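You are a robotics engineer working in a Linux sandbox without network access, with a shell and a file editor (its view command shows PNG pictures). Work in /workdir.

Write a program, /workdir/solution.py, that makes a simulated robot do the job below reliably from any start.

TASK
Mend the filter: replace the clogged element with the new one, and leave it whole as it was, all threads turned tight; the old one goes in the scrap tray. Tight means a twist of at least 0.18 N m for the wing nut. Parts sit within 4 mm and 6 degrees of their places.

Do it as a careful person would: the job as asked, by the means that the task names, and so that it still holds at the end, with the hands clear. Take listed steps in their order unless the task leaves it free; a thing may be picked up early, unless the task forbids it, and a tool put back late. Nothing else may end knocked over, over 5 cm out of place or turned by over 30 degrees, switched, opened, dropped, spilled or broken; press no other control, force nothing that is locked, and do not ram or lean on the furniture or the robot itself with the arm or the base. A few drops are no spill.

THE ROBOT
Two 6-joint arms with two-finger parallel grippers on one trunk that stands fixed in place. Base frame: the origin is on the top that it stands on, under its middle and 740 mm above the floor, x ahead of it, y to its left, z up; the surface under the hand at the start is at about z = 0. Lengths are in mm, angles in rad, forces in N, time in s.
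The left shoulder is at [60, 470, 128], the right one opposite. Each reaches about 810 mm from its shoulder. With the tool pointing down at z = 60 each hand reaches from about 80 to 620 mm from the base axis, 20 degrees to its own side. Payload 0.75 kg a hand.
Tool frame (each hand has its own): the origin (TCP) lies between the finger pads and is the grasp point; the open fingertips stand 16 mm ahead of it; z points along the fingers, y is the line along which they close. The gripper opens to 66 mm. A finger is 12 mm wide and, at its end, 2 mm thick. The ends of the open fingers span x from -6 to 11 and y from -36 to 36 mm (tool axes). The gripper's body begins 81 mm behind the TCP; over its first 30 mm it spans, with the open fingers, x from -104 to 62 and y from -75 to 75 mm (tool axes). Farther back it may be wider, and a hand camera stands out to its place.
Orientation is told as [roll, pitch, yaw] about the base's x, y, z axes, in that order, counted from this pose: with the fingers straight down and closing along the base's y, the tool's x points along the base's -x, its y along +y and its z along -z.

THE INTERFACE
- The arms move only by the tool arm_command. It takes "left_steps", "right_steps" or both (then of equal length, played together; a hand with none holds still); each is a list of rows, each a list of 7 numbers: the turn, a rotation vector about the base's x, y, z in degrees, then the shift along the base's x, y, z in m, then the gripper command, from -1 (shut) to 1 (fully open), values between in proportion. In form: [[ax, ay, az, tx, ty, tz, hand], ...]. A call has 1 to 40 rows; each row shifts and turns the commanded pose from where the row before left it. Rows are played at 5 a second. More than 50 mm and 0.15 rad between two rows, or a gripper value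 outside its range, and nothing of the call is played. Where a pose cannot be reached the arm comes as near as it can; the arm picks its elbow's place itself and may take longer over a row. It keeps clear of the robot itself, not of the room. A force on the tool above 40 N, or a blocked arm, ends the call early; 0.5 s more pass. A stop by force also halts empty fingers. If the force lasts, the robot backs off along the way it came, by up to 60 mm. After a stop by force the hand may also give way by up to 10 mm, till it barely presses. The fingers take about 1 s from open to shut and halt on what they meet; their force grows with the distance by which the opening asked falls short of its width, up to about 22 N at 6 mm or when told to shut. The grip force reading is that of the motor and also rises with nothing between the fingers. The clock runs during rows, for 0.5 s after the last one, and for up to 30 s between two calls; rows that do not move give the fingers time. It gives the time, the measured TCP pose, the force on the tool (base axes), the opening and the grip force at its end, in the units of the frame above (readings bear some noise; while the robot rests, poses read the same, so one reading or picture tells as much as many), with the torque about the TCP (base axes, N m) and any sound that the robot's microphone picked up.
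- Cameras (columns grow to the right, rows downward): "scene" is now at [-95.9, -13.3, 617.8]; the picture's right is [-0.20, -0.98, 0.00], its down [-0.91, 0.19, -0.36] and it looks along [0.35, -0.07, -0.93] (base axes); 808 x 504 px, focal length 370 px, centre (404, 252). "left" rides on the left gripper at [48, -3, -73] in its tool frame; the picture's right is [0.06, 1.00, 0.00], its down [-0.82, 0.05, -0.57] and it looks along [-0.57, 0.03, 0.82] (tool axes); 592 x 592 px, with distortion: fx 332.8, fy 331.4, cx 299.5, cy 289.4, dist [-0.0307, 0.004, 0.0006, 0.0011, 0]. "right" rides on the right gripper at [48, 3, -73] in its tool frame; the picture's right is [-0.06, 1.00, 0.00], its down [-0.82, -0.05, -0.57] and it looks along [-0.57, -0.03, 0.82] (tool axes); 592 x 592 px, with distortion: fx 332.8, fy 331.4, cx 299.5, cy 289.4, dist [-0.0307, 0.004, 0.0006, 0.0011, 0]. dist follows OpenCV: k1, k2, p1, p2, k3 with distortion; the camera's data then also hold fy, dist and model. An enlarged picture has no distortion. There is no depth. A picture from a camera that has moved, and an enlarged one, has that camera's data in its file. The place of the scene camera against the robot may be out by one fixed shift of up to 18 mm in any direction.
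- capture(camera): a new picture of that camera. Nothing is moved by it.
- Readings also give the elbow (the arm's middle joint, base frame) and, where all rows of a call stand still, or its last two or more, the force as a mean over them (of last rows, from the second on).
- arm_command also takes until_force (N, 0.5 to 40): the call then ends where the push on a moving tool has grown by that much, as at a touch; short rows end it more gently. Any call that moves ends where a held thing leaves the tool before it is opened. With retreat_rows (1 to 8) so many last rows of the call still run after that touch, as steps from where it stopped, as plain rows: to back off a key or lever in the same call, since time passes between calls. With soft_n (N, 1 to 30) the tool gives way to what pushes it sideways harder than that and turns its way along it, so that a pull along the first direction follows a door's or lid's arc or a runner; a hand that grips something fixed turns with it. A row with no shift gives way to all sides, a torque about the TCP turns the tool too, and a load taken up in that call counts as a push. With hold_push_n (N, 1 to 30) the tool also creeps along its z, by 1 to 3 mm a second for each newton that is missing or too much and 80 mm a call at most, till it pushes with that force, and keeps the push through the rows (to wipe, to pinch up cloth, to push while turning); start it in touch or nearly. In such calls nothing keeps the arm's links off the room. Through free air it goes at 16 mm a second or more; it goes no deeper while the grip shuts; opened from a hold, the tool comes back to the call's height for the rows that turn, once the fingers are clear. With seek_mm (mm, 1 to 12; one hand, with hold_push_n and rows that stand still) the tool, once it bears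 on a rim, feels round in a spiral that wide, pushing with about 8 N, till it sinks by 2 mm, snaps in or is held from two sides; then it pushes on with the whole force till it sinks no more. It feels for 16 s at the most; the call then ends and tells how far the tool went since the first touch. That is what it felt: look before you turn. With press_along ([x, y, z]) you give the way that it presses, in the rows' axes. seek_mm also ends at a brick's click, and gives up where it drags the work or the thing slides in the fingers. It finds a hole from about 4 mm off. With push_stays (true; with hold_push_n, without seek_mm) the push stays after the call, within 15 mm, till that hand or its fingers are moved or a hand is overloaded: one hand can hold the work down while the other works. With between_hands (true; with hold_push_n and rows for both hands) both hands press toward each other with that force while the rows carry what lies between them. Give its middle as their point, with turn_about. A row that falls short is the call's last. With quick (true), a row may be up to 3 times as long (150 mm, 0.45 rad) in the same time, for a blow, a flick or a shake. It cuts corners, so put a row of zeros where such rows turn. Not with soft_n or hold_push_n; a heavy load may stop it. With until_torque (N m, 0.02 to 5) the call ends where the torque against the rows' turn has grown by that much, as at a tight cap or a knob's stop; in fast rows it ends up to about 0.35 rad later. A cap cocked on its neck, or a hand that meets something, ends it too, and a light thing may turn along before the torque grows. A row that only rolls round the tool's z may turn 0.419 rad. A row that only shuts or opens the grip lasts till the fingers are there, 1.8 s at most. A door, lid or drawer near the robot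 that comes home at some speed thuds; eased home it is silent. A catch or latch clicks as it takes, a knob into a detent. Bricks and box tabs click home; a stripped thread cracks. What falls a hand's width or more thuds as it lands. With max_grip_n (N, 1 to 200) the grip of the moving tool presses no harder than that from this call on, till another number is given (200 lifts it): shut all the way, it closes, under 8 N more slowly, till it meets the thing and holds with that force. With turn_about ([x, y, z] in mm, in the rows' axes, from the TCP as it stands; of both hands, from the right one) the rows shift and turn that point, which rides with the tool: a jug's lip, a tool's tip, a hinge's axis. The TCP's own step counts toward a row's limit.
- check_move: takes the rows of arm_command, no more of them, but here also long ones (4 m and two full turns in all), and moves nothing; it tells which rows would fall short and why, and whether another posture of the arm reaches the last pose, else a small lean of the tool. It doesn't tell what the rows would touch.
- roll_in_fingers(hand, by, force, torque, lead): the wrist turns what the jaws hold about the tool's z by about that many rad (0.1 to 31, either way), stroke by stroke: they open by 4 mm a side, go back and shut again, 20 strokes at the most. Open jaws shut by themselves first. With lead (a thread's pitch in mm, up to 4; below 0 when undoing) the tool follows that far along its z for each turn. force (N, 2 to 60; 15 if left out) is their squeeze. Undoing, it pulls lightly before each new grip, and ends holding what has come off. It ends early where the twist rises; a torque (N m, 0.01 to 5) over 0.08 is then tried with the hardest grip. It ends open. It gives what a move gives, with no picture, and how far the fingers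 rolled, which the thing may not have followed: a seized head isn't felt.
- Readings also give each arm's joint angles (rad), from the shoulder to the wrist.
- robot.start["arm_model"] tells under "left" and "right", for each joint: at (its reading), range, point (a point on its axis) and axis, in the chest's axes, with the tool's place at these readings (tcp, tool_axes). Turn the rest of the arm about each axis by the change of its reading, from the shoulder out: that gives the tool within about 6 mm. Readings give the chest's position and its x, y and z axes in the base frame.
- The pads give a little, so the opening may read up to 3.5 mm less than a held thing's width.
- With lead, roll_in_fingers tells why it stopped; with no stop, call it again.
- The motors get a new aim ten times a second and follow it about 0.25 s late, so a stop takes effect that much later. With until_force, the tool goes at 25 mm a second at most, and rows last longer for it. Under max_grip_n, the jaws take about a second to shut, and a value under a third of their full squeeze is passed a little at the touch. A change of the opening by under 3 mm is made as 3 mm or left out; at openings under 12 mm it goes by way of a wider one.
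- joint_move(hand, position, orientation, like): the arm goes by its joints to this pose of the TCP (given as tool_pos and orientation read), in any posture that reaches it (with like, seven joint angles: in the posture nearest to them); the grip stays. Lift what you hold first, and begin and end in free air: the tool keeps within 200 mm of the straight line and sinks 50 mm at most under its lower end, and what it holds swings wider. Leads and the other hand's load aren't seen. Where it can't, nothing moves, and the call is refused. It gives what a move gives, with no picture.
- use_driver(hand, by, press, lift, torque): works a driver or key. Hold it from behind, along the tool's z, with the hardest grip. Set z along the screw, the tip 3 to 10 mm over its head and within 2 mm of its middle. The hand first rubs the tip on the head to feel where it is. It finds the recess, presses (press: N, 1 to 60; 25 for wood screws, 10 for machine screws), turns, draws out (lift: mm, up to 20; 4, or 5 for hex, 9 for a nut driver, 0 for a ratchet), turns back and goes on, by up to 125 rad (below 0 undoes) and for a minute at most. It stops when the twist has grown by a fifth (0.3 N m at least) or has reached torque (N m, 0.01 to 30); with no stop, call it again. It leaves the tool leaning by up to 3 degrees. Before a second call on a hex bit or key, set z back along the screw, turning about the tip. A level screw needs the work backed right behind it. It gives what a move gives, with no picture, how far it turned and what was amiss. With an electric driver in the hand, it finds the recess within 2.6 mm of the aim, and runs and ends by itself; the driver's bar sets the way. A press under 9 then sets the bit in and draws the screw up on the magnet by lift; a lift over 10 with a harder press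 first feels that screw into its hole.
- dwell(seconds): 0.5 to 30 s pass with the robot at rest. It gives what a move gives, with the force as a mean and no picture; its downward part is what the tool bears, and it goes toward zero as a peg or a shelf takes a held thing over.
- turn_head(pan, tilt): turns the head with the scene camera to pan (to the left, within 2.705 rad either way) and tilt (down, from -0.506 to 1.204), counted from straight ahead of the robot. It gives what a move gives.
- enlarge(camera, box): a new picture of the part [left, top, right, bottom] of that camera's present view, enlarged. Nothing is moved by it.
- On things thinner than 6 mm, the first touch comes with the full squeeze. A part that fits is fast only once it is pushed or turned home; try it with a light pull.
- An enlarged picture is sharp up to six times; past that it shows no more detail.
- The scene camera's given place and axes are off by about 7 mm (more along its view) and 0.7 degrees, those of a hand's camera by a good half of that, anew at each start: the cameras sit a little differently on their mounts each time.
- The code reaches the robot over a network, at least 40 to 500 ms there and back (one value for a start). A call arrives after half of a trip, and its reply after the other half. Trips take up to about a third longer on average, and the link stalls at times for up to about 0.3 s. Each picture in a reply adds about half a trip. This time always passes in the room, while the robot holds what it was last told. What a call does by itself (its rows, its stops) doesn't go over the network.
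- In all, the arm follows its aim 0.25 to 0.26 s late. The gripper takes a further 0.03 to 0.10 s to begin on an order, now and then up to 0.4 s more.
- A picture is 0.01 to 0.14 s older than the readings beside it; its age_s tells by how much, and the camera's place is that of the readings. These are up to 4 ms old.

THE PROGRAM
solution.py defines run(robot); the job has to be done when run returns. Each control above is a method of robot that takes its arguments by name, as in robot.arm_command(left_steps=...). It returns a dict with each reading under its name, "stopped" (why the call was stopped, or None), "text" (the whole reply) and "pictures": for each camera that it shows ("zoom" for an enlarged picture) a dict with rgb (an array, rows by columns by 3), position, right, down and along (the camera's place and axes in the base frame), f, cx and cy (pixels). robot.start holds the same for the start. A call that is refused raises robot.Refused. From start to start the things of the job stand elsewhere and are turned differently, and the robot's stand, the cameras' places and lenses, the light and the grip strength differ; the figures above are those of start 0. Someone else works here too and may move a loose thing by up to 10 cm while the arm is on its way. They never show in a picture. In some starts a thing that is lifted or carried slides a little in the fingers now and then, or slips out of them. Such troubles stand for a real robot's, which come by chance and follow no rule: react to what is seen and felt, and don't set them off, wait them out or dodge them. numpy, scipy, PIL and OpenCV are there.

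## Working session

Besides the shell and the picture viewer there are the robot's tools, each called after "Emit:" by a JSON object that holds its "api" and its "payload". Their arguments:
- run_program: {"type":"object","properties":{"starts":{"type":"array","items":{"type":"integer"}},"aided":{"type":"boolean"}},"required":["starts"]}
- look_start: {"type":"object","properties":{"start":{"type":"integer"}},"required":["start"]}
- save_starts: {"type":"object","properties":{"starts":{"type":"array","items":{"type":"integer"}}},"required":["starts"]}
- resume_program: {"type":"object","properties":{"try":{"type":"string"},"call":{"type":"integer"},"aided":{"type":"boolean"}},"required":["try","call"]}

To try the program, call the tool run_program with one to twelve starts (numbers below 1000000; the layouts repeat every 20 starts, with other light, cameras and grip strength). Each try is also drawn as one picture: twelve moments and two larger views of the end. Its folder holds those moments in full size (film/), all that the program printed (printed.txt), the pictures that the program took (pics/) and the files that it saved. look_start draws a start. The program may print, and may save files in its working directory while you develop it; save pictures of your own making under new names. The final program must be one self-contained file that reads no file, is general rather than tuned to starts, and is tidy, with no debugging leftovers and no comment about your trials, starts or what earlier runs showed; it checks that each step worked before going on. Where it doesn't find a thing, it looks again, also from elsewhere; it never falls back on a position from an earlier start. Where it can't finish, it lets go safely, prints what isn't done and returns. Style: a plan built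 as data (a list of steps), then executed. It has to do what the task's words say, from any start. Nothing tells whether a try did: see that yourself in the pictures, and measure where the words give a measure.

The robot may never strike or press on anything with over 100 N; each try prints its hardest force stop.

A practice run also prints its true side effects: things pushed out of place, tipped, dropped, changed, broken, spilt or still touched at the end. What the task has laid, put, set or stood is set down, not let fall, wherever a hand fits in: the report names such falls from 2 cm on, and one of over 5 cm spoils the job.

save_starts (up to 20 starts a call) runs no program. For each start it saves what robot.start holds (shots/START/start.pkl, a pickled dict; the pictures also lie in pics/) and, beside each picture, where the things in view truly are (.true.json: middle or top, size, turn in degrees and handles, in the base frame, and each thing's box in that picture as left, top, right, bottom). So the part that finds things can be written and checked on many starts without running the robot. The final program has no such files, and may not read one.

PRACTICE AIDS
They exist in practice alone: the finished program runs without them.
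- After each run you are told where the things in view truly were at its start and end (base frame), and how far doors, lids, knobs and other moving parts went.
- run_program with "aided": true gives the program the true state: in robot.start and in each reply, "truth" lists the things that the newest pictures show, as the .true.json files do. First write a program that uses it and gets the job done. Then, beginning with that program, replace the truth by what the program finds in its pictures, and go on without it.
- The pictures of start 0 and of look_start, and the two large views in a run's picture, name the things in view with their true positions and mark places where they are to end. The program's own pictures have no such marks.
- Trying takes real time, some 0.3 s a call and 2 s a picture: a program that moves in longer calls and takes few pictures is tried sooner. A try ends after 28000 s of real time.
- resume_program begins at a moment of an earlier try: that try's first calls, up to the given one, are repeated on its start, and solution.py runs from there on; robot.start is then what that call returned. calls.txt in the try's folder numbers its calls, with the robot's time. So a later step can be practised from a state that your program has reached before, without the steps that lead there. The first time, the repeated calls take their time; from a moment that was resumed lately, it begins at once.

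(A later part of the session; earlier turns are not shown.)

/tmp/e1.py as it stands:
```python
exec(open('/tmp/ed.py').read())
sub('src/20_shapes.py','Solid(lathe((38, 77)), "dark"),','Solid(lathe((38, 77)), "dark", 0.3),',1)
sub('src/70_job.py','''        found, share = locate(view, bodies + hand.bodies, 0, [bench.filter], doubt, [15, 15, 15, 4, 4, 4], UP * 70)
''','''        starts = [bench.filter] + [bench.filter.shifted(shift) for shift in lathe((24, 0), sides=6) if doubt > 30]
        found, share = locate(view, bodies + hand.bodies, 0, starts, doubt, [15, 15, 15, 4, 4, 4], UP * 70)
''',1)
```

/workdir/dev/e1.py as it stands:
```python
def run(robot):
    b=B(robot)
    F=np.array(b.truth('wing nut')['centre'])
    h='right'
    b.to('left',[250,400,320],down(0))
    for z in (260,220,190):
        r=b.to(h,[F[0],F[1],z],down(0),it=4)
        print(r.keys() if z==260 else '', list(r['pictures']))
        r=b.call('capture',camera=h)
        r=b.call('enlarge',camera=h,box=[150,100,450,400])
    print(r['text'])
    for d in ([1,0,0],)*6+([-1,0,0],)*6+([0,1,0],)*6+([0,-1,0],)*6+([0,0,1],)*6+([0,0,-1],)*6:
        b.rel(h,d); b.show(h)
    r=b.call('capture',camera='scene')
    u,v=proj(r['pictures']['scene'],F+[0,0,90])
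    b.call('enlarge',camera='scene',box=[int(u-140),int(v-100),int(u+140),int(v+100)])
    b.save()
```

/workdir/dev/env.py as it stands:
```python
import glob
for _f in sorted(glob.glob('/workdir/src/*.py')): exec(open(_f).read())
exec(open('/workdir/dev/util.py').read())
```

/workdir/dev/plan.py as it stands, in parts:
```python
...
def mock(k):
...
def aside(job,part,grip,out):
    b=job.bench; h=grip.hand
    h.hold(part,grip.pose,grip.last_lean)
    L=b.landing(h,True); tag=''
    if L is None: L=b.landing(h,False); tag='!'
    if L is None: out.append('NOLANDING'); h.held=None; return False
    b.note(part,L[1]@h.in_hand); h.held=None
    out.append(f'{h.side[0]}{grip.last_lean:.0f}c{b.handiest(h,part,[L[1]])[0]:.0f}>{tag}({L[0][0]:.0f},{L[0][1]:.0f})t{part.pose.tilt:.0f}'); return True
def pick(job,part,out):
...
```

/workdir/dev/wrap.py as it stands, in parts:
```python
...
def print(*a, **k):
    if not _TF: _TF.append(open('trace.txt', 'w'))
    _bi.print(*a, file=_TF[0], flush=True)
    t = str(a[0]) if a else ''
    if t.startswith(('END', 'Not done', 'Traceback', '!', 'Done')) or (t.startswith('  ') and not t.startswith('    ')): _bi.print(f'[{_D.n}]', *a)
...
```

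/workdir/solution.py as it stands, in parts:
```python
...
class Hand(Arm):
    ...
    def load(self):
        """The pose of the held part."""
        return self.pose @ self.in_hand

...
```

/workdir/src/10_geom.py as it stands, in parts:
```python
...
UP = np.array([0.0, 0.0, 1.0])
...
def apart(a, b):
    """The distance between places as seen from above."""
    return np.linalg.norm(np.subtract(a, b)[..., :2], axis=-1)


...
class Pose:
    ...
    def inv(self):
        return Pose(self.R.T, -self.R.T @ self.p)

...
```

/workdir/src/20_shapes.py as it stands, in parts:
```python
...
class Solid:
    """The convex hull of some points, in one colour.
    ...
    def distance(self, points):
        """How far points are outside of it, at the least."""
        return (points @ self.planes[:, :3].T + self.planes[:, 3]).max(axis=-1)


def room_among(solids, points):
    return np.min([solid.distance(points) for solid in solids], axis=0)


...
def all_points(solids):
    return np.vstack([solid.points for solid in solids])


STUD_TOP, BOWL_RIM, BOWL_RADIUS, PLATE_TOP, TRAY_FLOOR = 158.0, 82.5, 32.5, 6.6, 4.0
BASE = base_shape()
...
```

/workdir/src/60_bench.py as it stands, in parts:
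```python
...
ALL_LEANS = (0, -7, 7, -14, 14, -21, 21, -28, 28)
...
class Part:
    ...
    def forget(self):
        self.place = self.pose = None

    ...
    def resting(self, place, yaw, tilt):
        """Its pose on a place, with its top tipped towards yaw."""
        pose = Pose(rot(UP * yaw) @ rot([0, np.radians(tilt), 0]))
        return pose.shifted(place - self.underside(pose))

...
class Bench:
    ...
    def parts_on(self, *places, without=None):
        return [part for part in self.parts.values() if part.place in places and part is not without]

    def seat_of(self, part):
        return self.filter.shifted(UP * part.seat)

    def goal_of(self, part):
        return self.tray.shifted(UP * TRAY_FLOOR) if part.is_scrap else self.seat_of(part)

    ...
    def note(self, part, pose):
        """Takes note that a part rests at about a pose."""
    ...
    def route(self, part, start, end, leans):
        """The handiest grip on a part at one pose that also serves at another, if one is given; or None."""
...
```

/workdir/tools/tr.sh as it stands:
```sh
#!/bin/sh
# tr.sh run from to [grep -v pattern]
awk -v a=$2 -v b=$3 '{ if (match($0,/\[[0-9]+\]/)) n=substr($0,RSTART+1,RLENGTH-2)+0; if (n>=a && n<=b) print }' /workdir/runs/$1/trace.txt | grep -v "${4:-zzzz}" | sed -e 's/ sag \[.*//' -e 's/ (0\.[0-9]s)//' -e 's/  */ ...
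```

```bash
cd /workdir && sed -i "s#'src/#'#" /tmp/e1.py && python3 /tmp/e1.py; W=220 sh tools/tr.sh 024_start45 470 600 "see_load\|search_stud\|share 0.[0-3]" | head -60; echo; W=220 sh tools/tr.sh 024_start45 960 1175 "see_load\|search_stud\|share 0.[0-4]" | head -90
```

```text
 [474] 658s search_table wing nut share 0.50 moved [ 7.3 -7. -0.1] at [265.6 104.8 8.9] tilt 90 yaw 100 TRUE[474] [292.0, 104.0] z[-5.0, 21.0] yaw-170.0 tilt119
 [474] 658s search_table wing nut share 0.66 moved [ 7.9 -5.4 0. ] at [266.5 107.4 13.8] tilt 119 yaw 99 TRUE[474] [292.0, 104.0] z[-5.0, 21.0] yaw-170.0 tilt119
 [483] 667s search_table wing nut share 0.58 moved [-13.6 14.5 -8.1] at [268.8 -43.7 -8.1] tilt [-0. 0.] yaw 87 TRUE[483] [292.0, 104.0] z[-5.0, 21.0] yaw-170.0 tilt119
 [483] 667s search_table wing nut share 0.41 moved [ 0.6 10. 1.5] at [272.6 -46.7 15.3] tilt 119 yaw -13 TRUE[483] [292.0, 104.0] z[-5.0, 21.0] yaw-170.0 tilt119
 [489] 673s search_table wing nut share 0.42 moved [ 7.9 -6.7 -1.2] at [263.6 95. 7.9] tilt 90 yaw 100 TRUE[489] [292.0, 104.0] z[-5.0, 21.0] yaw-170.0 tilt119
 [489] 673s search_table wing nut share 0.74 moved [ 7.6 -5.5 0.8] at [263.6 97.1 14.6] tilt 119 yaw 100 TRUE[489] [292.0, 104.0] z[-5.0, 21.0] yaw-170.0 tilt119
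 route wing nut [263.7 97. 13.8] tilt 119 yaw 100 None None
 route wing nut [263.7 97. 13.8] tilt 119 yaw 100 None None
! way_out wing nut [261.9 107.4 8. ] None None
 the wing nut is out of reach
 [494] 677s search_table wing nut share 0.48 moved [ 6.9 -5.7 1.8] at [272.6 108.3 10.8] tilt 90 yaw 100 TRUE[494] [292.0, 104.0] z[-5.0, 21.0] yaw-170.0 tilt119
 [494] 677s search_table wing nut share 0.70 moved [ 7.3 -4. 1.6] at [273.4 110.9 15.4] tilt 119 yaw 100 TRUE[494] [292.0, 104.0] z[-5.0, 21.0] yaw-170.0 tilt119
 [503] 684s search_table wing nut share 0.41 moved [ 7.3 -3.3 2.8] at [280.4 108.3 11.8] tilt 90 yaw 101 TRUE[503] [292.0, 104.0] z[-5.0, 21.0] yaw-170.0 tilt119
 [503] 684s search_table wing nut share 0.64 moved [ 8.2 -1.1 1.9] at [281.6 111.5 15.7] tilt 119 yaw 100 TRUE[503] [292.0, 104.0] z[-5.0, 21.0] yaw-170.0 tilt119
 [511] 692s search_table wing nut share 0.48 moved [ 7.1 -6.9 1.2] at [264.8 104.7 10.3] tilt 90 yaw 100 TRUE[511] [292.0, 104.0] z[-5.0, 21.0] yaw-170.0 tilt119
 [511] 692s search_table wing nut share 0.69 moved [ 8.1 -5.2 0.6] at [266.2 107.4 14.4] tilt 119 yaw 100 TRUE[511] [292.0, 104.0] z[-5.0, 21.0] yaw-170.0 tilt119
 [520] 700s search_table wing nut share 0.58 moved [-13.6 14. -8. ] at [268.7 -43.7 -8. ] tilt [0. 0.] yaw 87 TRUE[520] [292.0, 104.0] z[-5.0, 21.0] yaw-170.0 tilt119
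 [520] 700s search_table wing nut share 0.40 moved [0.6 9.6 1.7] at [272.6 -46.7 15.4] tilt 119 yaw -13 TRUE[520] [292.0, 104.0] z[-5.0, 21.0] yaw-170.0 tilt119
 [526] 707s search_table wing nut share 0.76 moved [ 7.7 -5.9 0.9] at [263.6 97. 14.7] tilt 119 yaw 100 TRUE[526] [292.0, 104.0] z[-5.0, 21.0] yaw-170.0 tilt119
 route wing nut [263.6 97. 13.8] tilt 119 yaw 100 None None
 route wing nut [263.6 97. 13.8] tilt 119 yaw 100 None None
! way_out wing nut [261.8 107.3 8. ] None None
 the wing nut is out of reach
 [531] 711s search_table wing nut share 0.50 moved [ 7.8 -5.6 1. ] at [273.2 108.4 10. ] tilt 90 yaw 101 TRUE[531] [292.0, 104.0] z[-5.0, 21.0] yaw-170.0 tilt119
 [531] 711s search_table wing nut share 0.68 moved [ 8.6 -3.7 0.2] at [274.2 111.2 14. ] tilt 119 yaw 100 TRUE[531] [292.0, 104.0] z[-5.0, 21.0] yaw-170.0 tilt119
 [541] 719s search_table wing nut share 0.42 moved [ 6.8 -2.9 3. ] at [280.2 108.1 12. ] tilt 90 yaw 101 TRUE[541] [292.0, 104.0] z[-5.0, 21.0] yaw-170.0 tilt119
 [541] 719s search_table wing nut share 0.62 moved [ 7.7 -0.7 2.4] at [281.4 111.3 16.1] tilt 119 yaw 100 TRUE[541] [292.0, 104.0] z[-5.0, 21.0] yaw-170.0 tilt119
 [549] 728s search_table wing nut share 0.69 moved [ -7.1 -35.1 -7.9] at [254.3 83.7 -7.9] tilt [ 0. -0.] yaw 16 TRUE[549] [292.0, 104.0] z[-5.0, 21.0] yaw-170.0 tilt119
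 [549] 728s search_table wing nut share 0.51 moved [ 7.5 -6.7 0.1] at [265.4 104.8 9.1] tilt 90 yaw 100 TRUE[549] [292.0, 104.0] z[-5.0, 21.0] yaw-170.0 tilt119
 [549] 728s search_table wing nut share 0.70 moved [ 8.4 -5. -0.4] at [266.8 107.5 13.4] tilt 119 yaw 100 TRUE[549] [292.0, 104.0] z[-5.0, 21.0] yaw-170.0 tilt119
 [558] 736s search_table wing nut share 0.58 moved [-13.4 14.3 -8.1] at [268.8 -43.7 -8.1] tilt [0. 0.] yaw 87 TRUE[558] [292.0, 104.0] z[-5.0, 21.0] yaw-170.0 tilt119
 [558] 736s search_table wing nut share 0.41 moved [0.4 9.7 2.1] at [272.2 -46.8 15.9] tilt 119 yaw -13 TRUE[558] [292.0, 104.0] z[-5.0, 21.0] yaw-170.0 tilt119
 [564] 742s search_table wing nut share 0.72 moved [ 8.2 -5.8 0.3] at [264. 97. 14.1] tilt 119 yaw 100 TRUE[564] [292.0, 104.0] z[-5.0, 21.0] yaw-170.0 tilt119
 route wing nut [264. 97. 13.8] tilt 119 yaw 100 None None
 route wing nut [264. 97. 13.8] tilt 119 yaw 100 None None
! way_out wing nut [262.2 107.4 8. ] None None
 the wing nut is out of reach
 [569] 747s search_table wing nut share 0.50 moved [ 6.8 -5.7 2. ] at [272.8 108.2 11. ] tilt 90 yaw 101 TRUE[569] [292.0, 104.0] z[-5.0, 21.0] yaw-170.0 tilt119
 [569] 747s search_table wing nut share 0.67 moved [ 7.8 -3.7 0.5] at [274. 111.1 14.3] tilt 119 yaw 100 TRUE[569] [292.0, 104.0] z[-5.0, 21.0] yaw-170.0 tilt119
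 [579] 755s search_table wing nut share 0.40 moved [ 7.1 -2.7 2.3] at [280.6 108.4 11.3] tilt 90 yaw 101 TRUE[579] [292.0, 104.0] z[-5.0, 21.0] yaw-170.0 tilt119
 [579] 755s search_table wing nut share 0.63 moved [ 7.6 -0.5 2.1] at [281.4 111.4 15.9] tilt 119 yaw 100 TRUE[579] [292.0, 104.0] z[-5.0, 21.0] yaw-170.0 tilt119
 [587] 763s search_table wing nut share 0.51 moved [ 7.2 -6.4 1.2] at [264.9 104.7 10.2] tilt 90 yaw 100 TRUE[587] [292.0, 104.0] z[-5.0, 21.0] yaw-170.0 tilt119
 [587] 763s search_table wing nut share 0.66 moved [ 8.3 -4.6 0.2] at [266.3 107.4 14. ] tilt 119 yaw 99 TRUE[587] [292.0, 104.0] z[-5.0, 21.0] yaw-170.0 tilt119
 [596] 772s search_table wing nut share 0.58 moved [-13.4 14.3 -8.1] at [268.8 -43.7 -8.1] tilt [0. 0.] yaw 87 TRUE[596] [292.0, 104.0] z[-5.0, 21.0] yaw-170.0 tilt119
 [596] 772s search_table wing nut share 0.41 moved [0.7 9.9 1.6] at [272.6 -46.7 15.4] tilt 119 yaw -13 TRUE[596] [292.0, 104.0] z[-5.0, 21.0] yaw-170.0 tilt119

 [960] 1248s roll 3.1 False l at [231.8 17.5 168.7] yaw -59 J6 0.16 o 66.0 F [-1.4 3.9 -1.9] M [-0.01, -0.04, -0.1] off [-17.2 14.1 -4.2]
 [961] 1248s pin share 0.88 moved [ 0.5 -0.1 -0.2] at [231.2 19.1 -0.2] tilt [-0. -0.1] yaw 0 
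 [961] 1248s sight wing nut share 0.71 moved [-0. -0.6 -0.2] at [230.6 18.4 149.3] tilt [0.3 0.5] yaw 31 TRUE[961] [250.0, 0.0] z[150.0, 173.0] yaw-59.0 tilt0
 [962] 1249s settle miss [ 0.2 -1.1 -0.6] l at [230.8 18.1 167.3] yaw -59 J6 0.17 o 66.0 F [ 5.9 -9.9 3. ] M [0.05, 0.07, -0.07] off [-17.7 14.3 -4. ]
 [963] 1251s opening l at [230.3 18.6 167.6] yaw -59 J6 0.17 o 16.6 F [ 3.5 -6.9 0.5] M [0.03, 0.09, -0.04] off [-17.7 14.3 -4. ]
 [965] 1257s roll -3.1 False l at [231.4 17.7 167.2] yaw 121 J6 -2.97 o 16.6 F [-3.1 6.9 -2.5] M [-0.31, 0.08, 0.09] off [-17.7 14.3 -4. ]
 [966] 1259s opening l at [231. 19.6 167.3] yaw 121 J6 -2.98 o 66.0 F [-1.2 5.5 -2.6] M [-0.09, 0.01, 0.06] off [-17.7 14.3 -4. ]
 [967] 1261s roll 3.1 False l at [231.2 19.8 167.6] yaw -59 J6 0.17 o 66.0 F [-0.4 2.7 -1.7] M [-0.03, 0.03, -0.06] off [-17.7 14.3 -4. ]
 [968] 1261s pin share 0.89 moved [-0.2 0.1 -0.1] at [230.4 19.3 -0.1] tilt [ 0. -0.] yaw 0 
 [968] 1261s sight wing nut share 0.70 moved [-0.1 -0.7 -0.8] at [230.5 18.2 148.5] tilt [0.3 0.9] yaw 31 TRUE[968] [250.0, 0.0] z[149.0, 173.0] yaw121.0 tilt0
 [968] 1261s settle miss [0.8 0.6 0.7] l at [231.4 19.7 167.7] yaw -59 J6 0.17 o 66.0 F [-0.4 2.7 -1.7] M [-0.03, 0.03, -0.06] off [-17.5 14.2 -3.9]
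 [969] 1264s opening l at [230.2 19.5 168.1] yaw -59 J6 0.17 o 16.6 F [-1.2 4.5 -0.2] M [-0.14, 0.07, -0.07] off [-17.5 14.2 -3.9]
 [971] 1270s roll -3.1 False l at [232. 16.8 167.4] yaw 121 J6 -2.97 o 16.6 F [ 3.2 -3.7 -0.7] M [-0.09, -0.05, 0.12] off [-17.5 14.2 -3.9]
 [972] 1272s opening l at [230.6 19.8 169.4] yaw 121 J6 -2.97 o 66.0 F [-2.6 7.5 -3. ] M [-0.05, -0.04, 0.1] off [-17.5 14.2 -3.9]
 [973] 1274s roll 3.1 False l at [231.1 19.6 169.3] yaw -59 J6 0.17 o 66.0 F [-2.3 5.4 -2.4] M [-0.12, 0.04, -0.03] off [-17.5 14.2 -3.9]
 [974] 1274s pin share 0.90 moved [-0.1 0.1 0. ] at [230.5 19.3 0. ] tilt [ 0. -0.1] yaw 0 
 [974] 1274s sight wing nut share 0.74 moved [-0.1 -0.7 -0.6] at [230.5 18.3 147.9] tilt [0.3 0.5] yaw 32 TRUE[974] [250.0, 0.0] z[149.0, 172.0] yaw-58.0 tilt0
 [976] 1277s settle miss [ 0.5 -0.5 1.5] l at [231.2 18.6 167.9] yaw -58 J6 0.17 o 66.0 F [ 4.5 -10.2 2. ] M [0.08, 0.09, -0.09] off [-17.4 14.3 -3.9]
 [977] 1279s opening l at [231.1 18.6 166.8] yaw -58 J6 0.17 o 16.6 F [ 5.1 -11.1 2.2] M [0.08, 0.13, -0.04] off [-17.4 14.3 -3.9]
 [979] 1285s roll -3.1 False l at [231.7 17.8 166.3] yaw 122 J6 -2.97 o 16.6 F [ 2.9 -5.8 3.1] M [0.03, 0.1, 0.08] off [-17.4 14.3 -3.9]
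 [980] 1287s opening l at [231.6 17.8 166.4] yaw 122 J6 -2.97 o 66.0 F [-0.9 0.5 -1.4] M [-0.04, -0.12, 0.02] off [-17.4 14.3 -3.9]
 [981] 1290s roll 3.1 False l at [231.2 19.1 167.4] yaw -58 J6 0.18 o 66.0 F [-1.2 5.8 -3. ] M [-0.08, -0.02, -0.02] off [-17.4 14.3 -3.9]
 [982] 1290s pin share 0.88 moved [ 0.1 0. -0.1] at [230.8 19.1 -0.1] tilt [-0.1 0. ] yaw 0 
 [982] 1290s sight wing nut share 0.72 moved [ 0. -0.7 -0.6] at [230.7 18.3 147.3] tilt [0.2 0.6] yaw 31 TRUE[982] [250.0, 0.0] z[148.0, 171.0] yaw122.0 tilt0
 [983] 1291s settle miss [ 0.8 -0.3 -0.9] l at [231.4 18.9 164.9] yaw -58 J6 0.18 o 66.0 F [ 5.1 -9.8 2.2] M [0.05, 0.07, 0.05] off [-17.4 14.3 -3.8]
 [984] 1293s opening l at [230.9 18.6 165. ] yaw -58 J6 0.17 o 16.6 F [ 4.3 -10.1 0.9] M [0.02, 0.08, 0.06] off [-17.4 14.3 -3.8]
 [986] 1299s roll -3.1 False l at [231.6 18. 164.4] yaw 122 J6 -2.96 o 16.6 F [-1.1 1.9 0.2] M [-0.12, 0.12, 0.12] off [-17.4 14.3 -3.8]
 [987] 1301s opening l at [230.7 17.6 164.5] yaw 121 J6 -2.97 o 66.0 F [ 0.7 -2.3 0.7] M [0.06, -0.01, 0.03] off [-17.4 14.3 -3.8]
 [988] 1303s roll 3.1 False l at [231.4 19.5 164.9] yaw -59 J6 0.17 o 66.0 F [-2.5 7.3 -3.3] M [-0.03, -0.05, -0.09] off [-17.4 14.3 -3.8]
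 [989] 1303s pin share 0.91 moved [0.2 0.3 0.3] at [230.9 19.4 0.3] tilt [-0. 0.1] yaw 0 
 [989] 1303s sight wing nut share 0.68 moved [ 0.1 -0.9 -0.8] at [230.7 18.1 146.4] tilt [0.3 0.8] yaw 32 TRUE[989] [250.0, 0.0] z[147.0, 171.0] yaw-58.0 tilt0
 [989] 1303s settle miss [ 0.6 -0. -0.3] l at [231.2 19.1 164.6] yaw -59 J6 0.17 o 66.0 F [-2.5 7.3 -3.3] M [-0.03, -0.05, -0.09] off [-17.6 13.9 -4.1]
 [990] 1306s opening l at [230.9 17.9 165.4] yaw -58 J6 0.18 o 16.6 F [-0.1 1.5 -0.8] M [0.06, -0.03, 0.0] off [-17.6 13.9 -4.1]
 [992] 1312s roll -3.1 False l at [231.2 17.7 164.9] yaw 122 J6 -2.96 o 16.6 F [-2.5 7.9 -0.6] M [-0.22, 0.0, 0.12] off [-17.6 13.9 -4.1]
 [993] 1314s opening l at [231.6 18. 165.2] yaw 122 J6 -2.97 o 65.8 F [-1.7 5.9 -3.1] M [-0.08, 0.04, -0.01] off [-17.6 13.9 -4.1]
 [994] 1316s roll 3.1 False l at [232.8 18.3 165.2] yaw -58 J6 0.17 o 65.8 F [-2.1 5.8 -1.6] M [-0.06, -0.01, -0.09] off [-17.6 13.9 -4.1]
 [995] 1316s pin share 0.91 moved [ 0. -0.4 -0.3] at [230.7 18.8 -0.3] tilt [ 0. -0.1] yaw 0 
 [995] 1316s sight wing nut share 0.61 moved [-0.1 -0.6 -0.3] at [230.4 18.3 146.2] tilt [0.7 1.1] yaw 32 TRUE[995] [250.0, 0.0] z[147.0, 170.0] yaw122.0 tilt0
 [997] 1319s settle miss [ 1. 0.3 -0.3] l at [231.7 19.4 164.3] yaw -58 J6 0.18 o 65.8 F [ 4.6 -10.3 2.4] M [0.07, -0.06, -0.07] off [-17.7 14.4 -3.8]
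 [998] 1321s opening l at [229.5 20.5 164.6] yaw -58 J6 0.19 o 16.6 F [ 4.2 -7. 1.5] M [0.13, 0.14, -0.08] off [-17.7 14.4 -3.8]
 [1000] 1330s roll -3.1 False l at [232.6 16.4 164.3] yaw 123 J6 -2.95 o 16.6 F [ 1.1 -3.5 0.8] M [-0.31, 0.11, 0.13] off [-17.7 14.4 -3.8]
 [1001] 1331s opening l at [230.7 20.8 164.3] yaw 122 J6 -2.96 o 66.0 F [-1.7 2.6 -1.6] M [-0.05, -0.11, 0.12] off [-17.7 14.4 -3.8]
 [1002] 1334s roll 3.1 False l at [231.6 21.1 165.2] yaw -58 J6 0.18 o 66.0 F [ 1.1 2. -1. ] M [0.07, 0.02, -0.13] off [-17.7 14.4 -3.8]
 [1003] 1334s pin share 0.91 moved [0. 0.2 0.3] at [230.7 19.2 0.3] tilt [-0. 0.1] yaw 0 
 [1003] 1334s sight wing nut share 0.62 moved [-0. -0.6 -0.6] at [230.5 18.4 145.5] tilt [0.8 0.8] yaw 32 TRUE[1003] [250.0, 0.0] z[146.0, 170.0] yaw-58.0 tilt0
 [1004] 1335s settle miss [ 1. -0.5 0.9] l at [231.6 18.6 164.9] yaw -58 J6 0.19 o 66.0 F [ 5.1 -9. 1.7] M [0.04, 0.02, -0.04] off [-17.7 14.1 -4.1]
 [1005] 1337s opening l at [230.8 18.5 165. ] yaw -57 J6 0.19 o 16.6 F [ 5.1 -10. 0.4] M [0.06, 0.11, -0.08] off [-17.7 14.1 -4.1]
 [1007] 1344s roll -3.1 False l at [231.4 17.5 164.6] yaw 123 J6 -2.95 o 16.6 F [ 0.1 -0.9 0.1] M [-0.06, 0.05, 0.11] off [-17.7 14.1 -4.1]
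 [1008] 1345s opening l at [230.5 19. 165.3] yaw 122 J6 -2.96 o 66.0 F [-3.2 6.9 -2.7] M [-0.03, -0.04, 0.09] off [-17.7 14.1 -4.1]
 [1009] 1348s roll 3.1 False l at [232.4 18.5 166.5] yaw -58 J6 0.18 o 66.0 F [-1. 3.4 -0.8] M [0.02, -0.03, -0.05] off [-17.7 14.1 -4.1]
 [1010] 1348s pin share 0.89 moved [ 0. 0. -0.1] at [230.7 19.2 -0.1] tilt [-0. -0.] yaw 0 
 [1010] 1348s sight wing nut share 0.62 moved [-0.1 -0.6 -0.3] at [230.5 18.4 145.3] tilt [0.2 0.6] yaw 33 TRUE[1010] [250.0, 0.0] z[145.0, 169.0] yaw123.0 tilt0
 [1013] 1352s settle miss [ 0.4 0. -1. ] l at [231.1 19.2 162.7] yaw -58 J6 0.19 o 66.0 F [ 2.4 -9.2 1. ] M [-0.05, 0.02, 0.05] off [-17.6 14.2 -4. ]
 [1014] 1353s opening l at [230.7 18.9 162.7] yaw -58 J6 0.18 o 16.6 F [ 3.6 -12.4 0.7] M [0.13, 0.12, 0.06] off [-17.6 14.2 -4. ]
 [1016] 1360s roll -3.1 False l at [231.8 17.4 162.1] yaw 122 J6 -2.96 o 16.6 F [-1.2 1.5 0. ] M [-0.23, 0.11, 0.13] off [-17.6 14.2 -4. ]
 [1017] 1362s opening l at [231. 18.9 162.3] yaw 122 J6 -2.96 o 66.0 F [-0.1 -0.1 -0.2] M [0.0, 0.06, 0.0] off [-17.6 14.2 -4. ]
 [1018] 1364s roll 3.1 False l at [231.5 19.2 162.4] yaw -58 J6 0.18 o 66.0 F [-0.7 0.9 -1.1] M [0.08, 0.01, -0.09] off [-17.6 14.2 -4. ]
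 [1019] 1364s pin share 0.91 moved [-0.4 -0.3 -0.1] at [230.2 18.9 -0.1] tilt [0.1 0. ] yaw 0 
 [1019] 1364s sight wing nut share 0.55 moved [-0.2 -0.4 -0.6] at [230.4 18.5 144.6] tilt [0.5 0.7] yaw 33 TRUE[1019] [250.0, 0.0] z[145.0, 168.0] yaw-57.0 tilt0
 [1019] 1364s settle miss [ 1. 0.3 -0.6] l at [231.7 19.4 162.5] yaw -58 J6 0.18 o 66.0 F [-0.7 0.9 -1.1] M [0.08, 0.01, -0.09] off [-17.4 14.4 -3.9]
 [1020] 1366s opening l at [230.7 18.8 162.6] yaw -58 J6 0.18 o 16.6 F [-2. 2.8 -0.1] M [-0.11, 0.01, 0.01] off [-17.4 14.4 -3.9]
 [1022] 1373s roll -3.1 False l at [231.9 17.6 162.3] yaw 122 J6 -2.97 o 16.6 F [ 1.3 -1.7 -0.1] M [-0.02, -0.02, 0.07] off [-17.4 14.4 -3.9]
 [1023] 1375s opening l at [231.7 18. 162.4] yaw 122 J6 -2.97 o 65.8 F [ 0.4 -0.5 -0.4] M [-0.04, -0.1, -0.01] off [-17.4 14.4 -3.9]
 [1024] 1377s roll 3.1 False l at [232.1 19.9 162.5] yaw -58 J6 0.18 o 65.8 F [-1.6 5.9 -1.9] M [-0.07, -0.04, -0.06] off [-17.4 14.4 -3.9]
 [1025] 1377s pin share 0.92 moved [0.2 0.1 0.3] at [231. 19.1 0.3] tilt [-0. 0.1] yaw 0 
 [1025] 1377s sight wing nut share 0.53 moved [-0.3 -0.4 -0.5] at [230.2 18.6 144.1] tilt [1.1 0.7] yaw 33 TRUE[1025] [250.0, 0.0] z[144.0, 168.0] yaw122.0 tilt0
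 [1026] 1379s settle miss [ 1. -0.5 -0.3] l at [231.6 18.6 162.3] yaw -57 J6 0.19 o 65.8 F [ 4.5 -9.8 2.3] M [0.01, 0.06, -0.07] off [-17.6 14.2 -4.2]
 [1027] 1380s opening l at [230.9 18.7 161.3] yaw -57 J6 0.19 o 16.6 F [ 6. -11.9 2.1] M [0.08, 0.14, -0.1] off [-17.6 14.2 -4.2]
 [1029] STOP row 6 (left hand): the torque grew by the amount asked; the commanded pose is now the measured one | [] [248.8, 4.3, 165.3] [1.7, -4.6, 2.9] [0.15, 0.04, -0.26]
 [1029] 1384s roll -3.1 True l at [231.2 18.5 161.1] yaw -100 J6 -0.55 o 16.8 F [ 1.7 -4.6 2.9] M [0.15, 0.04, -0.26] off [-17.6 14.2 -4.2]
 [1030] turn_on J6 -0.577 M 0.34 o 16.8
 [1031] turn_on J6 -0.619 M 0.4 o 16.8
 [1032] turn_on J6 -0.666 M 0.38 o 17.0
 [1033] turn_on J6 -0.725 M 0.32 o 17.3
 [1034] turn_on J6 -0.775 M 0.29 o 17.3
 [1035] turn_on J6 -0.824 M 0.25 o 17.5
 [1036] turn_on J6 -0.874 M 0.32 o 17.5
 [1037] turn_on J6 -0.930 M 0.17 o 17.5
 [1038] turn_on J6 -0.985 M 0.19 o 17.3
 [1039] turn_on J6 -1.018 M 0.39 o 17.3
 [1040] turn_on J6 -1.066 M 0.5 o 17.3
! twist_home True M 0.5 friction 0.12
 [1041] 1402s opening l at [233.1 20.5 162.7] yaw -130 J6 -1.08 o 66.0 F [-3.6 8.9 -2.1] M [-0.01, -0.04, 0.03] off [-17.6 14.2 -4.2]
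 [1044] 1405s pin share 0.84 moved [-0.7 -0.3 0.4] at [229.2 18.1 0.4] tilt [0.6 0.6] yaw -0 
 [1044] 1405s sight wing nut share 0.61 moved [-0.3 -1.1 -1.4] at [230.4 18. 142.7] tilt [0.2 0.5] yaw -13 TRUE[1044] [250.0, 0.0] z[144.0, 168.0] yaw77.0 tilt0
take the hands clear
=== STEP 11 at call 1044, t=1404.8
 [1045] 1412s cross miss [-6.9 0.6 0.5] l at [184.8 446. 346. ] yaw -45 J6 -0.57 o 66.0 F [-0.5 -1.6 -2.5] M [0.07, 0.01, 0.12] off [-18.3 13.1 -4.5]
Done: the filter is mended.
END calls 1045 sim 1411.5 real 1391 cpu 227
```

```bash
cd /workdir && cat /tmp/p1.py; cat dev/snap.py; cat dev/x_drop.py
```

```text
import sys; sys.argv.append('x')
exec(open('/workdir/dev/plan.py').read())
rng=np.random.default_rng(0); bad=0; N=0
for k in (0,2,4,6,7,10,13,14):
  for rep in range(12):
    t0=time.time(); job=mock(k); b=job.bench; out=[]
    name=["wing nut","spring","cover","new element","cover","cover"][rep%6]
    for n in {'wing nut':(),'cover':('wing nut',),'spring':('wing nut','cover'),'new element':('wing nut','cover','spring')}[name]:
        p=b.parts[n]; aside(job,p,b.route(p,p.pose,None,ALL_LEANS),[])
    b.note(b.parts['clogged element'],b.goal_of(b.parts['clogged element']))
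    if name!='new element': b.note(b.parts['new element'],b.seat_of(b.parts['new element']))
    p=b.parts[name]; p.forget()
    while True:
        a=rng.uniform(0,7); place=b.filter.p+rng.uniform(60,220)*np.array([np.cos(a),np.sin(a),0])
        if min(o.distance(place[None]+UP*10)[0] for o in b.obstacles(job.hands[0],p))>p.radius*0.8 and apart(place,0)>80: break
    b.note(p,p.resting(place,rng.uniform(0,7),rng.choice(p.rest_tilts))); d=f'{name} at {(place-b.filter.p)[:2].round()} {p.place} yaw {np.degrees(p.pose.yaw):.0f} tilt {p.pose.tilt:.0f}'
    ok=pick(job,p,out); bad+=not ok; N+=1
    print(k,d,' '.join(out),f'{time.time()-t0:.1f}s')
print(bad,N)
exec(open('/workdir/dev/env.py').read())
class _R:
    Refused=Exception
    def __init__(s,st): s.start=st
def revive(run,step):
    S=pickle.load(open(f'/workdir/runs/{run}/snaps.pkl','rb')); n,s=S['snaps'][step]
    start=dict(s['state']); start['pictures']=S['pictures']
    job=Job(_R(start)); dec=lambda v: Pose(v[1],v[2]) if isinstance(v,tuple) and len(v)==3 and isinstance(v[0],str) else v
    for h,d,held in zip(job.hands,s['hands'],s['held']):
        h.__dict__.update({k:dec(v) for k,v in d.items()}); h.held=held and job.bench.parts[held]
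    job.bench.__dict__.update({k:dec(v) for k,v in s['bench'].items()})
    for n,d in s['parts'].items(): job.bench.parts[n].__dict__.update({k:dec(v) for k,v in d.items()})
    v=View.__new__(View); v.__dict__.update(S['overview']); v.rgb=v.rgb.astype(np.float32); v.camera=Pose(*v.camera); job.bench.overview=v
    return job

# practice only: lets each part fall once on its way
_cross0 = Job.cross
class _F: done = set(); rng = None; names = ('wing nut', 'cover', 'spring', 'new element', 'clogged element'); p = 0.6
def _cross(self, hand, goal):
    if _F.rng is None: _F.rng = np.random.default_rng(int(abs(self.link.robot.start['left_tool_pos'][0]) * 1000 + abs(self.link.robot.start['right_tool_pos'][1]) * 77) + 5)
    part = hand.held
    if part and part.name in _F.names and part.name not in _F.done and apart(hand.pose.p, goal.p) > 110:
        _F.done.add(part.name)
        if _F.rng.random() < _F.p:
            way = self.bench.crossing(hand, goal)
            ok = [k for k in range(2, len(way) - 1) if apart(hand.forward(way[k])[0].p + hand.offset, self.bench.filter.p) > 95] or [len(way) - 2]
            k = _F.rng.choice(ok)
            way = way[:k + 1]; way[-1] = way[-1] + np.array([0, 0, 0, _F.rng.uniform(-0.4, 0.4), _F.rng.uniform(-0.5, 0.5), 0])
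            hand.through(way)
            print(f'! DROP {part.name} from {hand.load.p}')
            hand.set_opening(66); hand.set_opening(0)
            hand.resting = False
            self.feel_grip(hand)
    return _cross0(self, hand, goal)
Job.cross = _cross
```

```bash
cd /workdir && cat dev/plan.py
```

```text
exec(open('/workdir/dev/env.py').read())
import time
class R:
    Refused=Exception
    def __init__(s,k): s.start=pickle.load(open(f'/workdir/shots/{k}/start.pkl','rb'))
S0=pickle.load(open('/workdir/runs/017_start5/snaps.pkl','rb'))
def mock(k):
    job=Job(R(k)); b=job.bench
    T={}
    for f in glob.glob(f'/workdir/shots/{k}/pics/*.true.json'):
        for t in json.load(open(f))['things']: T[t['name']]=t
    c=T['filter cover']; b.filter=standing(np.r_[c['centre'][:2],0],np.radians(c['yaw']+90))
    t=T.get('scrap tray',{'top':[c['centre'][0],c['centre'][1]+270],'yaw':-90}); b.tray=standing(np.r_[t.get('top',t.get('centre'))[:2],0],np.radians(t['yaw']+90))
    l=T['diesel filter leaflet']; b.leaflet=standing(np.r_[l['centre'][:2],0],np.radians(l['yaw']+90))
    for n in ("clogged element","spring","cover","wing nut"): b.note(b.parts[n],b.seat_of(b.parts[n]))
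    b.note(b.parts['new element'],standing(np.r_[T['new element']['centre'][:2],0]))
    v=View.__new__(View); v.__dict__.update(S0['overview']); v.camera=Pose(*v.camera); v.rgb=np.ones(v.rgb.shape,np.float32)*TABLE_GREEN.astype(np.float32); b.overview=v
    return job
def aside(job,part,grip,out):
    b=job.bench; h=grip.hand
    h.hold(part,grip.pose,grip.last_lean)
    L=b.landing(h,True); tag=''
    if L is None: L=b.landing(h,False); tag='!'
    if L is None: out.append('NOLANDING'); h.held=None; return False
    b.note(part,L[1]@h.in_hand); h.held=None
    out.append(f'{h.side[0]}{grip.last_lean:.0f}c{b.handiest(h,part,[L[1]])[0]:.0f}>{tag}({L[0][0]:.0f},{L[0][1]:.0f})t{part.pose.tilt:.0f}'); return True
def pick(job,part,out):
    b=job.bench
    for _ in range(8):
        g=b.way_on(part,part.pose)
        if g and not part.fallen: out.append(f'{g.hand.side[0]}{g.last_lean}'); return True
        g=g or b.any_grip(part)
        if not g:
            t0=time.time(); g,push=b.way_out(part)
            if not g: out.append('NOGRIP'); return False
            out.append(f'NUDGE{g.hand.side[0]}{push[:2].round()}({time.time()-t0:.1f}s)'); b.note(part,part.pose.shifted(unit(push)*NUDGE)); continue
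        if not aside(job,part,g,out): return False
    out.append('LOOP'); return False
if __name__=='__main__' and len(sys.argv)==1:
  for k in range(20):
    t0=time.time(); job=mock(k); b=job.bench; out=[]
    for n in ('wing nut','cover','spring'):
        p=b.parts[n]; g=b.route(p,p.pose,None,ALL_LEANS); out.append('|'+n[:3]); aside(job,p,g,out)
    for n in ('clogged element','new element','spring','cover','wing nut'):
        p=b.parts[n]; out.append('|'+n[:3]); pick(job,p,out); b.note(p,b.goal_of(p))
    print(k,b.filter.p[:2],' '.join(out),f'{time.time()-t0:.1f}s')
```

```bash
cd /workdir && cat > /tmp/p2.py <<'E'
import sys; sys.argv.append('x')
exec(open('/workdir/dev/plan.py').read())
half=int(sys.argv[1]); rng=np.random.default_rng(half); res=[]
for k in range(half,20,2):
  for rep in range(12):
    t0=time.time(); job=mock(k); b=job.bench; out=[]
    name=["wing nut","spring","wing nut","wing nut","cover","new element"][rep%6]
    for n in {'wing nut':(),'cover':('wing nut',),'spring':('wing nut','cover'),'new element':('wing nut','cover','spring')}[name]:
        p=b.parts[n]; aside(job,p,b.route(p,p.pose,None,ALL_LEANS),[])
    b.note(b.parts['clogged element'],b.goal_of(b.parts['clogged element']))
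    if name!='new element': b.note(b.parts['new element'],b.seat_of(b.parts['new element']))
    p=b.parts[name]; p.forget()
    while True:
        a=rng.uniform(0,7); place=b.filter.p+rng.uniform(45,130)*np.array([np.cos(a),np.sin(a),0])
        on=np.all(np.abs(b.filter.inv(place)[:2])<(54,74))
        pose=p.resting(place+UP*(PLATE_TOP*on+0.5),rng.uniform(0,7),rng.choice(p.rest_tilts)); pts=pose(all_points(p.shape))
        if room_among(BASE,b.filter.inv(pts)).min()>0 and Solid(pts).distance(b.filter(all_points(BASE))).min()>0 and apart(place,0)>80 and all(apart(place,o.pose.p)>o.radius+p.radius+8 for o in b.parts_on('table')): break
    b.note(p,pose); rel=b.filter.inv(place)[:2].round(); d=f'{name} at {rel} {p.place} yaw {np.degrees(p.pose.yaw):.0f} tilt {p.pose.tilt:.0f}'
    ok=pick(job,p,out); res.append(ok)
    if not ok: print(k,b.filter.p[:2],d,' '.join(out),f'{time.time()-t0:.1f}s',flush=True)
print(sum(res),len(res))
E
export OMP_NUM_THREADS=1; (python3 /tmp/p2.py 0 > /tmp/o0 & python3 /tmp/p2.py 1 >/tmp/o1; wait); cat /tmp/o0 /tmp/o1
```

```text
0 [ 150. -100.] wing nut at [-17. -66.] table yaw 16 tilt 0 NOGRIP 1.1s
0 [ 150. -100.] spring at [102. -68.] table yaw -117 tilt 0 NOGRIP 2.5s
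0 [ 150. -100.] wing nut at [118.   2.] table yaw 13 tilt 119 NOGRIP 0.6s
0 [ 150. -100.] new element at [101. -49.] table yaw 96 tilt 90 NOGRIP 2.0s
0 [ 150. -100.] spring at [72. 23.] table yaw 42 tilt 0 NOGRIP 2.4s
2 [250. 100.] wing nut at [74. 77.] table yaw 12 tilt 119 NOGRIP 0.3s
2 [250. 100.] spring at [41. 22.] table yaw -14 tilt 0 NOGRIP 1.6s
2 [250. 100.] wing nut at [53. 23.] table yaw 30 tilt 119 NOGRIP 0.3s
2 [250. 100.] wing nut at [115.  -6.] table yaw -167 tilt 0 NOGRIP 1.0s
2 [250. 100.] wing nut at [ 49. -11.] table yaw 153 tilt 0 NOGRIP 0.9s
2 [250. 100.] new element at [104.  75.] table yaw -131 tilt 90 NOGRIP 0.9s
4 [250.   0.] wing nut at [111.   5.] table yaw 32 tilt 90 NOGRIP 0.4s
4 [250.   0.] wing nut at [ 70. -33.] table yaw 131 tilt 0 NOGRIP 0.7s
6 [250.  50.] wing nut at [41. 23.] table yaw -127 tilt 90 NOGRIP 0.6s
6 [250.  50.] cover at [-71. -39.] table yaw 16 tilt 90 NUDGEr[-19.  72.](0.2s) NOGRIP 0.9s
8 [300. 100.] wing nut at [ 68. -40.] table yaw 118 tilt 0 NOGRIP 0.9s
10 [250. -50.] spring at [66. 47.] table yaw -22 tilt 90 NUDGEl[ -0. -75.](0.4s) NOGRIP 1.7s
10 [250. -50.] wing nut at [124. -20.] table yaw 105 tilt 0 NOGRIP 1.1s
10 [250. -50.] wing nut at [86.  7.] table yaw 73 tilt 119 NOGRIP 0.3s
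12 [200.   0.] wing nut at [84. -1.] table yaw -57 tilt 90 NOGRIP 0.3s
12 [200.   0.] wing nut at [ 95. -14.] table yaw -43 tilt 90 NOGRIP 0.3s
14 [350. -50.] wing nut at [ 42. -19.] table yaw -72 tilt 119 NOGRIP 0.5s
16 [350. -50.] wing nut at [67. 39.] table yaw 131 tilt 0 NOGRIP 1.0s
16 [350. -50.] wing nut at [37. 28.] table yaw 149 tilt 119 NOGRIP 0.8s
16 [350. -50.] wing nut at [34. 44.] table yaw 5 tilt 90 NOGRIP 0.6s
16 [350. -50.] cover at [108.  36.] table yaw 4 tilt 90 NOGRIP 0.4s
18 [250. -50.] wing nut at [ 43. -13.] table yaw -106 tilt 90 NOGRIP 0.7s
18 [250. -50.] wing nut at [88. 27.] table yaw 10 tilt 119 NOGRIP 0.5s
92 120
1 [150.   0.] wing nut at [48.  7.] table yaw -148 tilt 119 NOGRIP 0.6s
1 [150.   0.] wing nut at [114.  17.] table yaw -5 tilt 0 NOGRIP 0.7s
3 [150.   0.] wing nut at [74. 44.] table yaw 85 tilt 0 NOGRIP 0.7s
3 [150.   0.] spring at [-66.  23.] table yaw -20 tilt 90 NOGRIP 1.0s
3 [150.   0.] wing nut at [-43. -17.] table yaw -162 tilt 90 NOGRIP 0.5s
3 [150.   0.] new element at [110.  64.] table yaw -143 tilt 90 NOGRIP 1.1s
5 [250.   0.] wing nut at [54. 22.] table yaw -155 tilt 0 NOGRIP 0.5s
5 [250.   0.] wing nut at [57. 90.] table yaw 111 tilt 90 NOGRIP 0.4s
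5 [250.   0.] wing nut at [51.  7.] table yaw 87 tilt 90 NOGRIP 0.2s
5 [250.   0.] wing nut at [114.  17.] table yaw 25 tilt 0 NOGRIP 1.2s
5 [250.   0.] wing nut at [101.  77.] table yaw -58 tilt 119 NOGRIP 1.0s
5 [250.   0.] new element at [111.  25.] table yaw -44 tilt 90 NOGRIP 1.2s
7 [200.   0.] wing nut at [101.  13.] table yaw -82 tilt 119 NOGRIP 0.9s
7 [200.   0.] spring at [50.  8.] table yaw 27 tilt 0 NOGRIP 1.4s
7 [200.   0.] wing nut at [53. 26.] table yaw 111 tilt 119 NOGRIP 0.2s
7 [200.   0.] new element at [94. 34.] table yaw -125 tilt 0 NOGRIP 1.7s
7 [200.   0.] wing nut at [37. 26.] table yaw 147 tilt 90 NOGRIP 0.6s
7 [200.   0.] spring at [-20.  66.] table yaw -29 tilt 90 NOGRIP 1.2s
7 [200.   0.] wing nut at [31. 93.] table yaw 79 tilt 119 NOGRIP 0.5s
7 [200.   0.] wing nut at [-12.  86.] table yaw -151 tilt 0 NOGRIP 1.1s
7 [200.   0.] new element at [108.  41.] table yaw -34 tilt 90 NOGRIP 1.2s
9 [250.   0.] wing nut at [51. 14.] table yaw 84 tilt 119 NOGRIP 0.7s
9 [250.   0.] cover at [-84.  17.] table yaw -39 tilt 90 NOGRIP 0.7s
9 [250.   0.] new element at [-54. 115.] table yaw 106 tilt 90 NOGRIP 1.4s
11 [200.   0.] wing nut at [53.  2.] table yaw 151 tilt 119 NOGRIP 0.7s
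11 [200.   0.] wing nut at [-83.  24.] table yaw -171 tilt 0 NOGRIP 1.0s
11 [200.   0.] wing nut at [  7. -73.] table yaw -117 tilt 90 NOGRIP 0.9s
13 [ 300. -100.] wing nut at [44. 25.] table yaw 36 tilt 0 NOGRIP 0.9s
13 [ 300. -100.] wing nut at [ 76. -14.] table yaw -158 tilt 90 NOGRIP 0.4s
13 [ 300. -100.] spring at [123.  21.] table yaw -123 tilt 90 NOGRIP 1.1s
13 [ 300. -100.] wing nut at [-45. -18.] table yaw 41 tilt 90 NOGRIP 0.6s
13 [ 300. -100.] wing nut at [ 78. -23.] table yaw 1 tilt 90 NOGRIP 0.3s
13 [ 300. -100.] new element at [ 93. -77.] table yaw 32 tilt 90 NOGRIP 1.0s
15 [300. -50.] wing nut at [ 52. -38.] table yaw -19 tilt 90 NOGRIP 0.5s
15 [300. -50.] wing nut at [116.  -9.] table yaw 14 tilt 119 NOGRIP 0.5s
15 [300. -50.] wing nut at [ 28. -43.] table yaw 55 tilt 119 NOGRIP 0.9s
15 [300. -50.] cover at [92. 52.] table yaw -10 tilt 90 NOGRIP 0.7s
17 [200.   0.] wing nut at [ 62. -49.] table yaw -179 tilt 90 NUDGEr[ 0. 75.](0.4s) NOGRIP 0.9s
17 [200.   0.] wing nut at [73.  5.] table yaw 13 tilt 0 NOGRIP 0.9s
17 [200.   0.] wing nut at [-46.  40.] table yaw 25 tilt 0 NOGRIP 0.9s
17 [200.   0.] wing nut at [107.  64.] table yaw 22 tilt 0 NOGRIP 0.8s
17 [200.   0.] spring at [108.  43.] table yaw -63 tilt 0 NOGRIP 1.7s
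17 [200.   0.] wing nut at [40. 22.] table yaw 175 tilt 90 NOGRIP 0.7s
77 120
```

```bash
cd /workdir && cat > /tmp/s7.py <<'E'
import pickle,glob,re,os
import numpy as np
TN = {'wing nut': 'wing nut', 'cover': 'filter cover', 'spring': 'hold-down spring', 'new element': 'new element', 'clogged element': 'clogged element'}
n=0
for d in sorted(glob.glob('/workdir/runs/0*_start*')):
    if not os.path.exists(d+'/log.pkl') or not os.path.exists(d+'/trace.txt'): continue
    if 'practice only: lets each part fall' in open(d+'/solution.py').read(): continue
    try: L=pickle.load(open(d+'/log.pkl','rb'))
    except Exception: continue
    c=[t for r in L for t in r.get('truth') or [] if t['name']=='filter cover' and 'centre' in t]
    if not c or len(L)<300: continue
    c0=np.array(c[0]['centre'][:2]); n+=1
    last={}
    for i,r in enumerate(L):
        if r.get('stopped') and 'held thing left' in r['stopped']:
            side='left' if 'left_steps' in r['args'] else 'right'
            p=np.array(r[side+'_tool_pos'])
            near=min(last.items(),key=lambda kv:np.linalg.norm(np.array(kv[1][1]['centre'][:2])-kv[1][2][:2])+ (0 if kv[1][0]>i-12 else 1000))[0] if last else None
            w=[x[side+'_opening'] for x in L[:i] if side+'_opening' in x][-1]
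            name='wing nut' if w<22 else 'hold-down spring' if w<30 else 'filter cover' if w<40 else 'element'
            nxt=[t for x in L[i+1:] for t in x.get('truth') or [] if name in t['name'] and 'centre' in t][:2 if name=='element' else 1]
            print(d[-11:],r['n'],name,'from',(p[:2]-c0).round(),round(p[2]),'->',[((np.array(t['centre'][:2])-c0).tolist(),t['foot_top_z'][0],t['tilt']) for t in nxt])
        for t in r.get('truth') or []:
            if 'centre' in t and t['name'] in TN.values(): last[t['name']]=(i,t,np.zeros(3))
print(n)
E
python3 /tmp/s7.py
```

```text
/015_start7 152 hold-down spring from [-64. 142.] 102 -> [([-57.0, 131.0], 0.0, 0)]
017_start10 133 filter cover from [ 3. -1.] 181 -> [([1.0, 0.0], 76.0, 0)]
017_start12 335 wing nut from [   8. -138.] 165 -> [([-169.0, -130.0], -5.0, 119)]
/017_start8 384 wing nut from [ 8. 12.] 167 -> [([0.0, 0.0], 144.0, 0)]
/019_start2 134 filter cover from [1. 0.] 180 -> [([0.0, 0.0], 76.0, 0)]
/019_start4 151 filter cover from [-211.  205.] 153 -> []
023_start38 100 wing nut from [-3.  2.] 197 -> [([0.0, 0.0], 150.0, 0)]
023_start39 177 hold-down spring from [-11. 122.] 100 -> [([-18.0, 151.0], 0.0, 0)]
024_start45 353 wing nut from [-151.   83.] 54 -> [([-182.0, 83.0], -5.0, 119)]
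024_start45 447 wing nut from [-139.   98.] 135 -> [([42.0, 104.0], -5.0, 119)]
024_start52 137 wing nut from [ -2. -52.] 202 -> [([123.0, -139.0], 0.0, 0)]
026_start56 151 wing nut from [-1.  1.] 186 -> [([0.0, 0.0], 152.0, 0)]
026_start56 174 wing nut from [ -14. -142.] 184 -> [([-68.0, -70.0], 0.0, 0)]
026_start69 147 filter cover from [0. 6.] 226 -> [([0.0, 0.0], 76.0, 0)]
53
```

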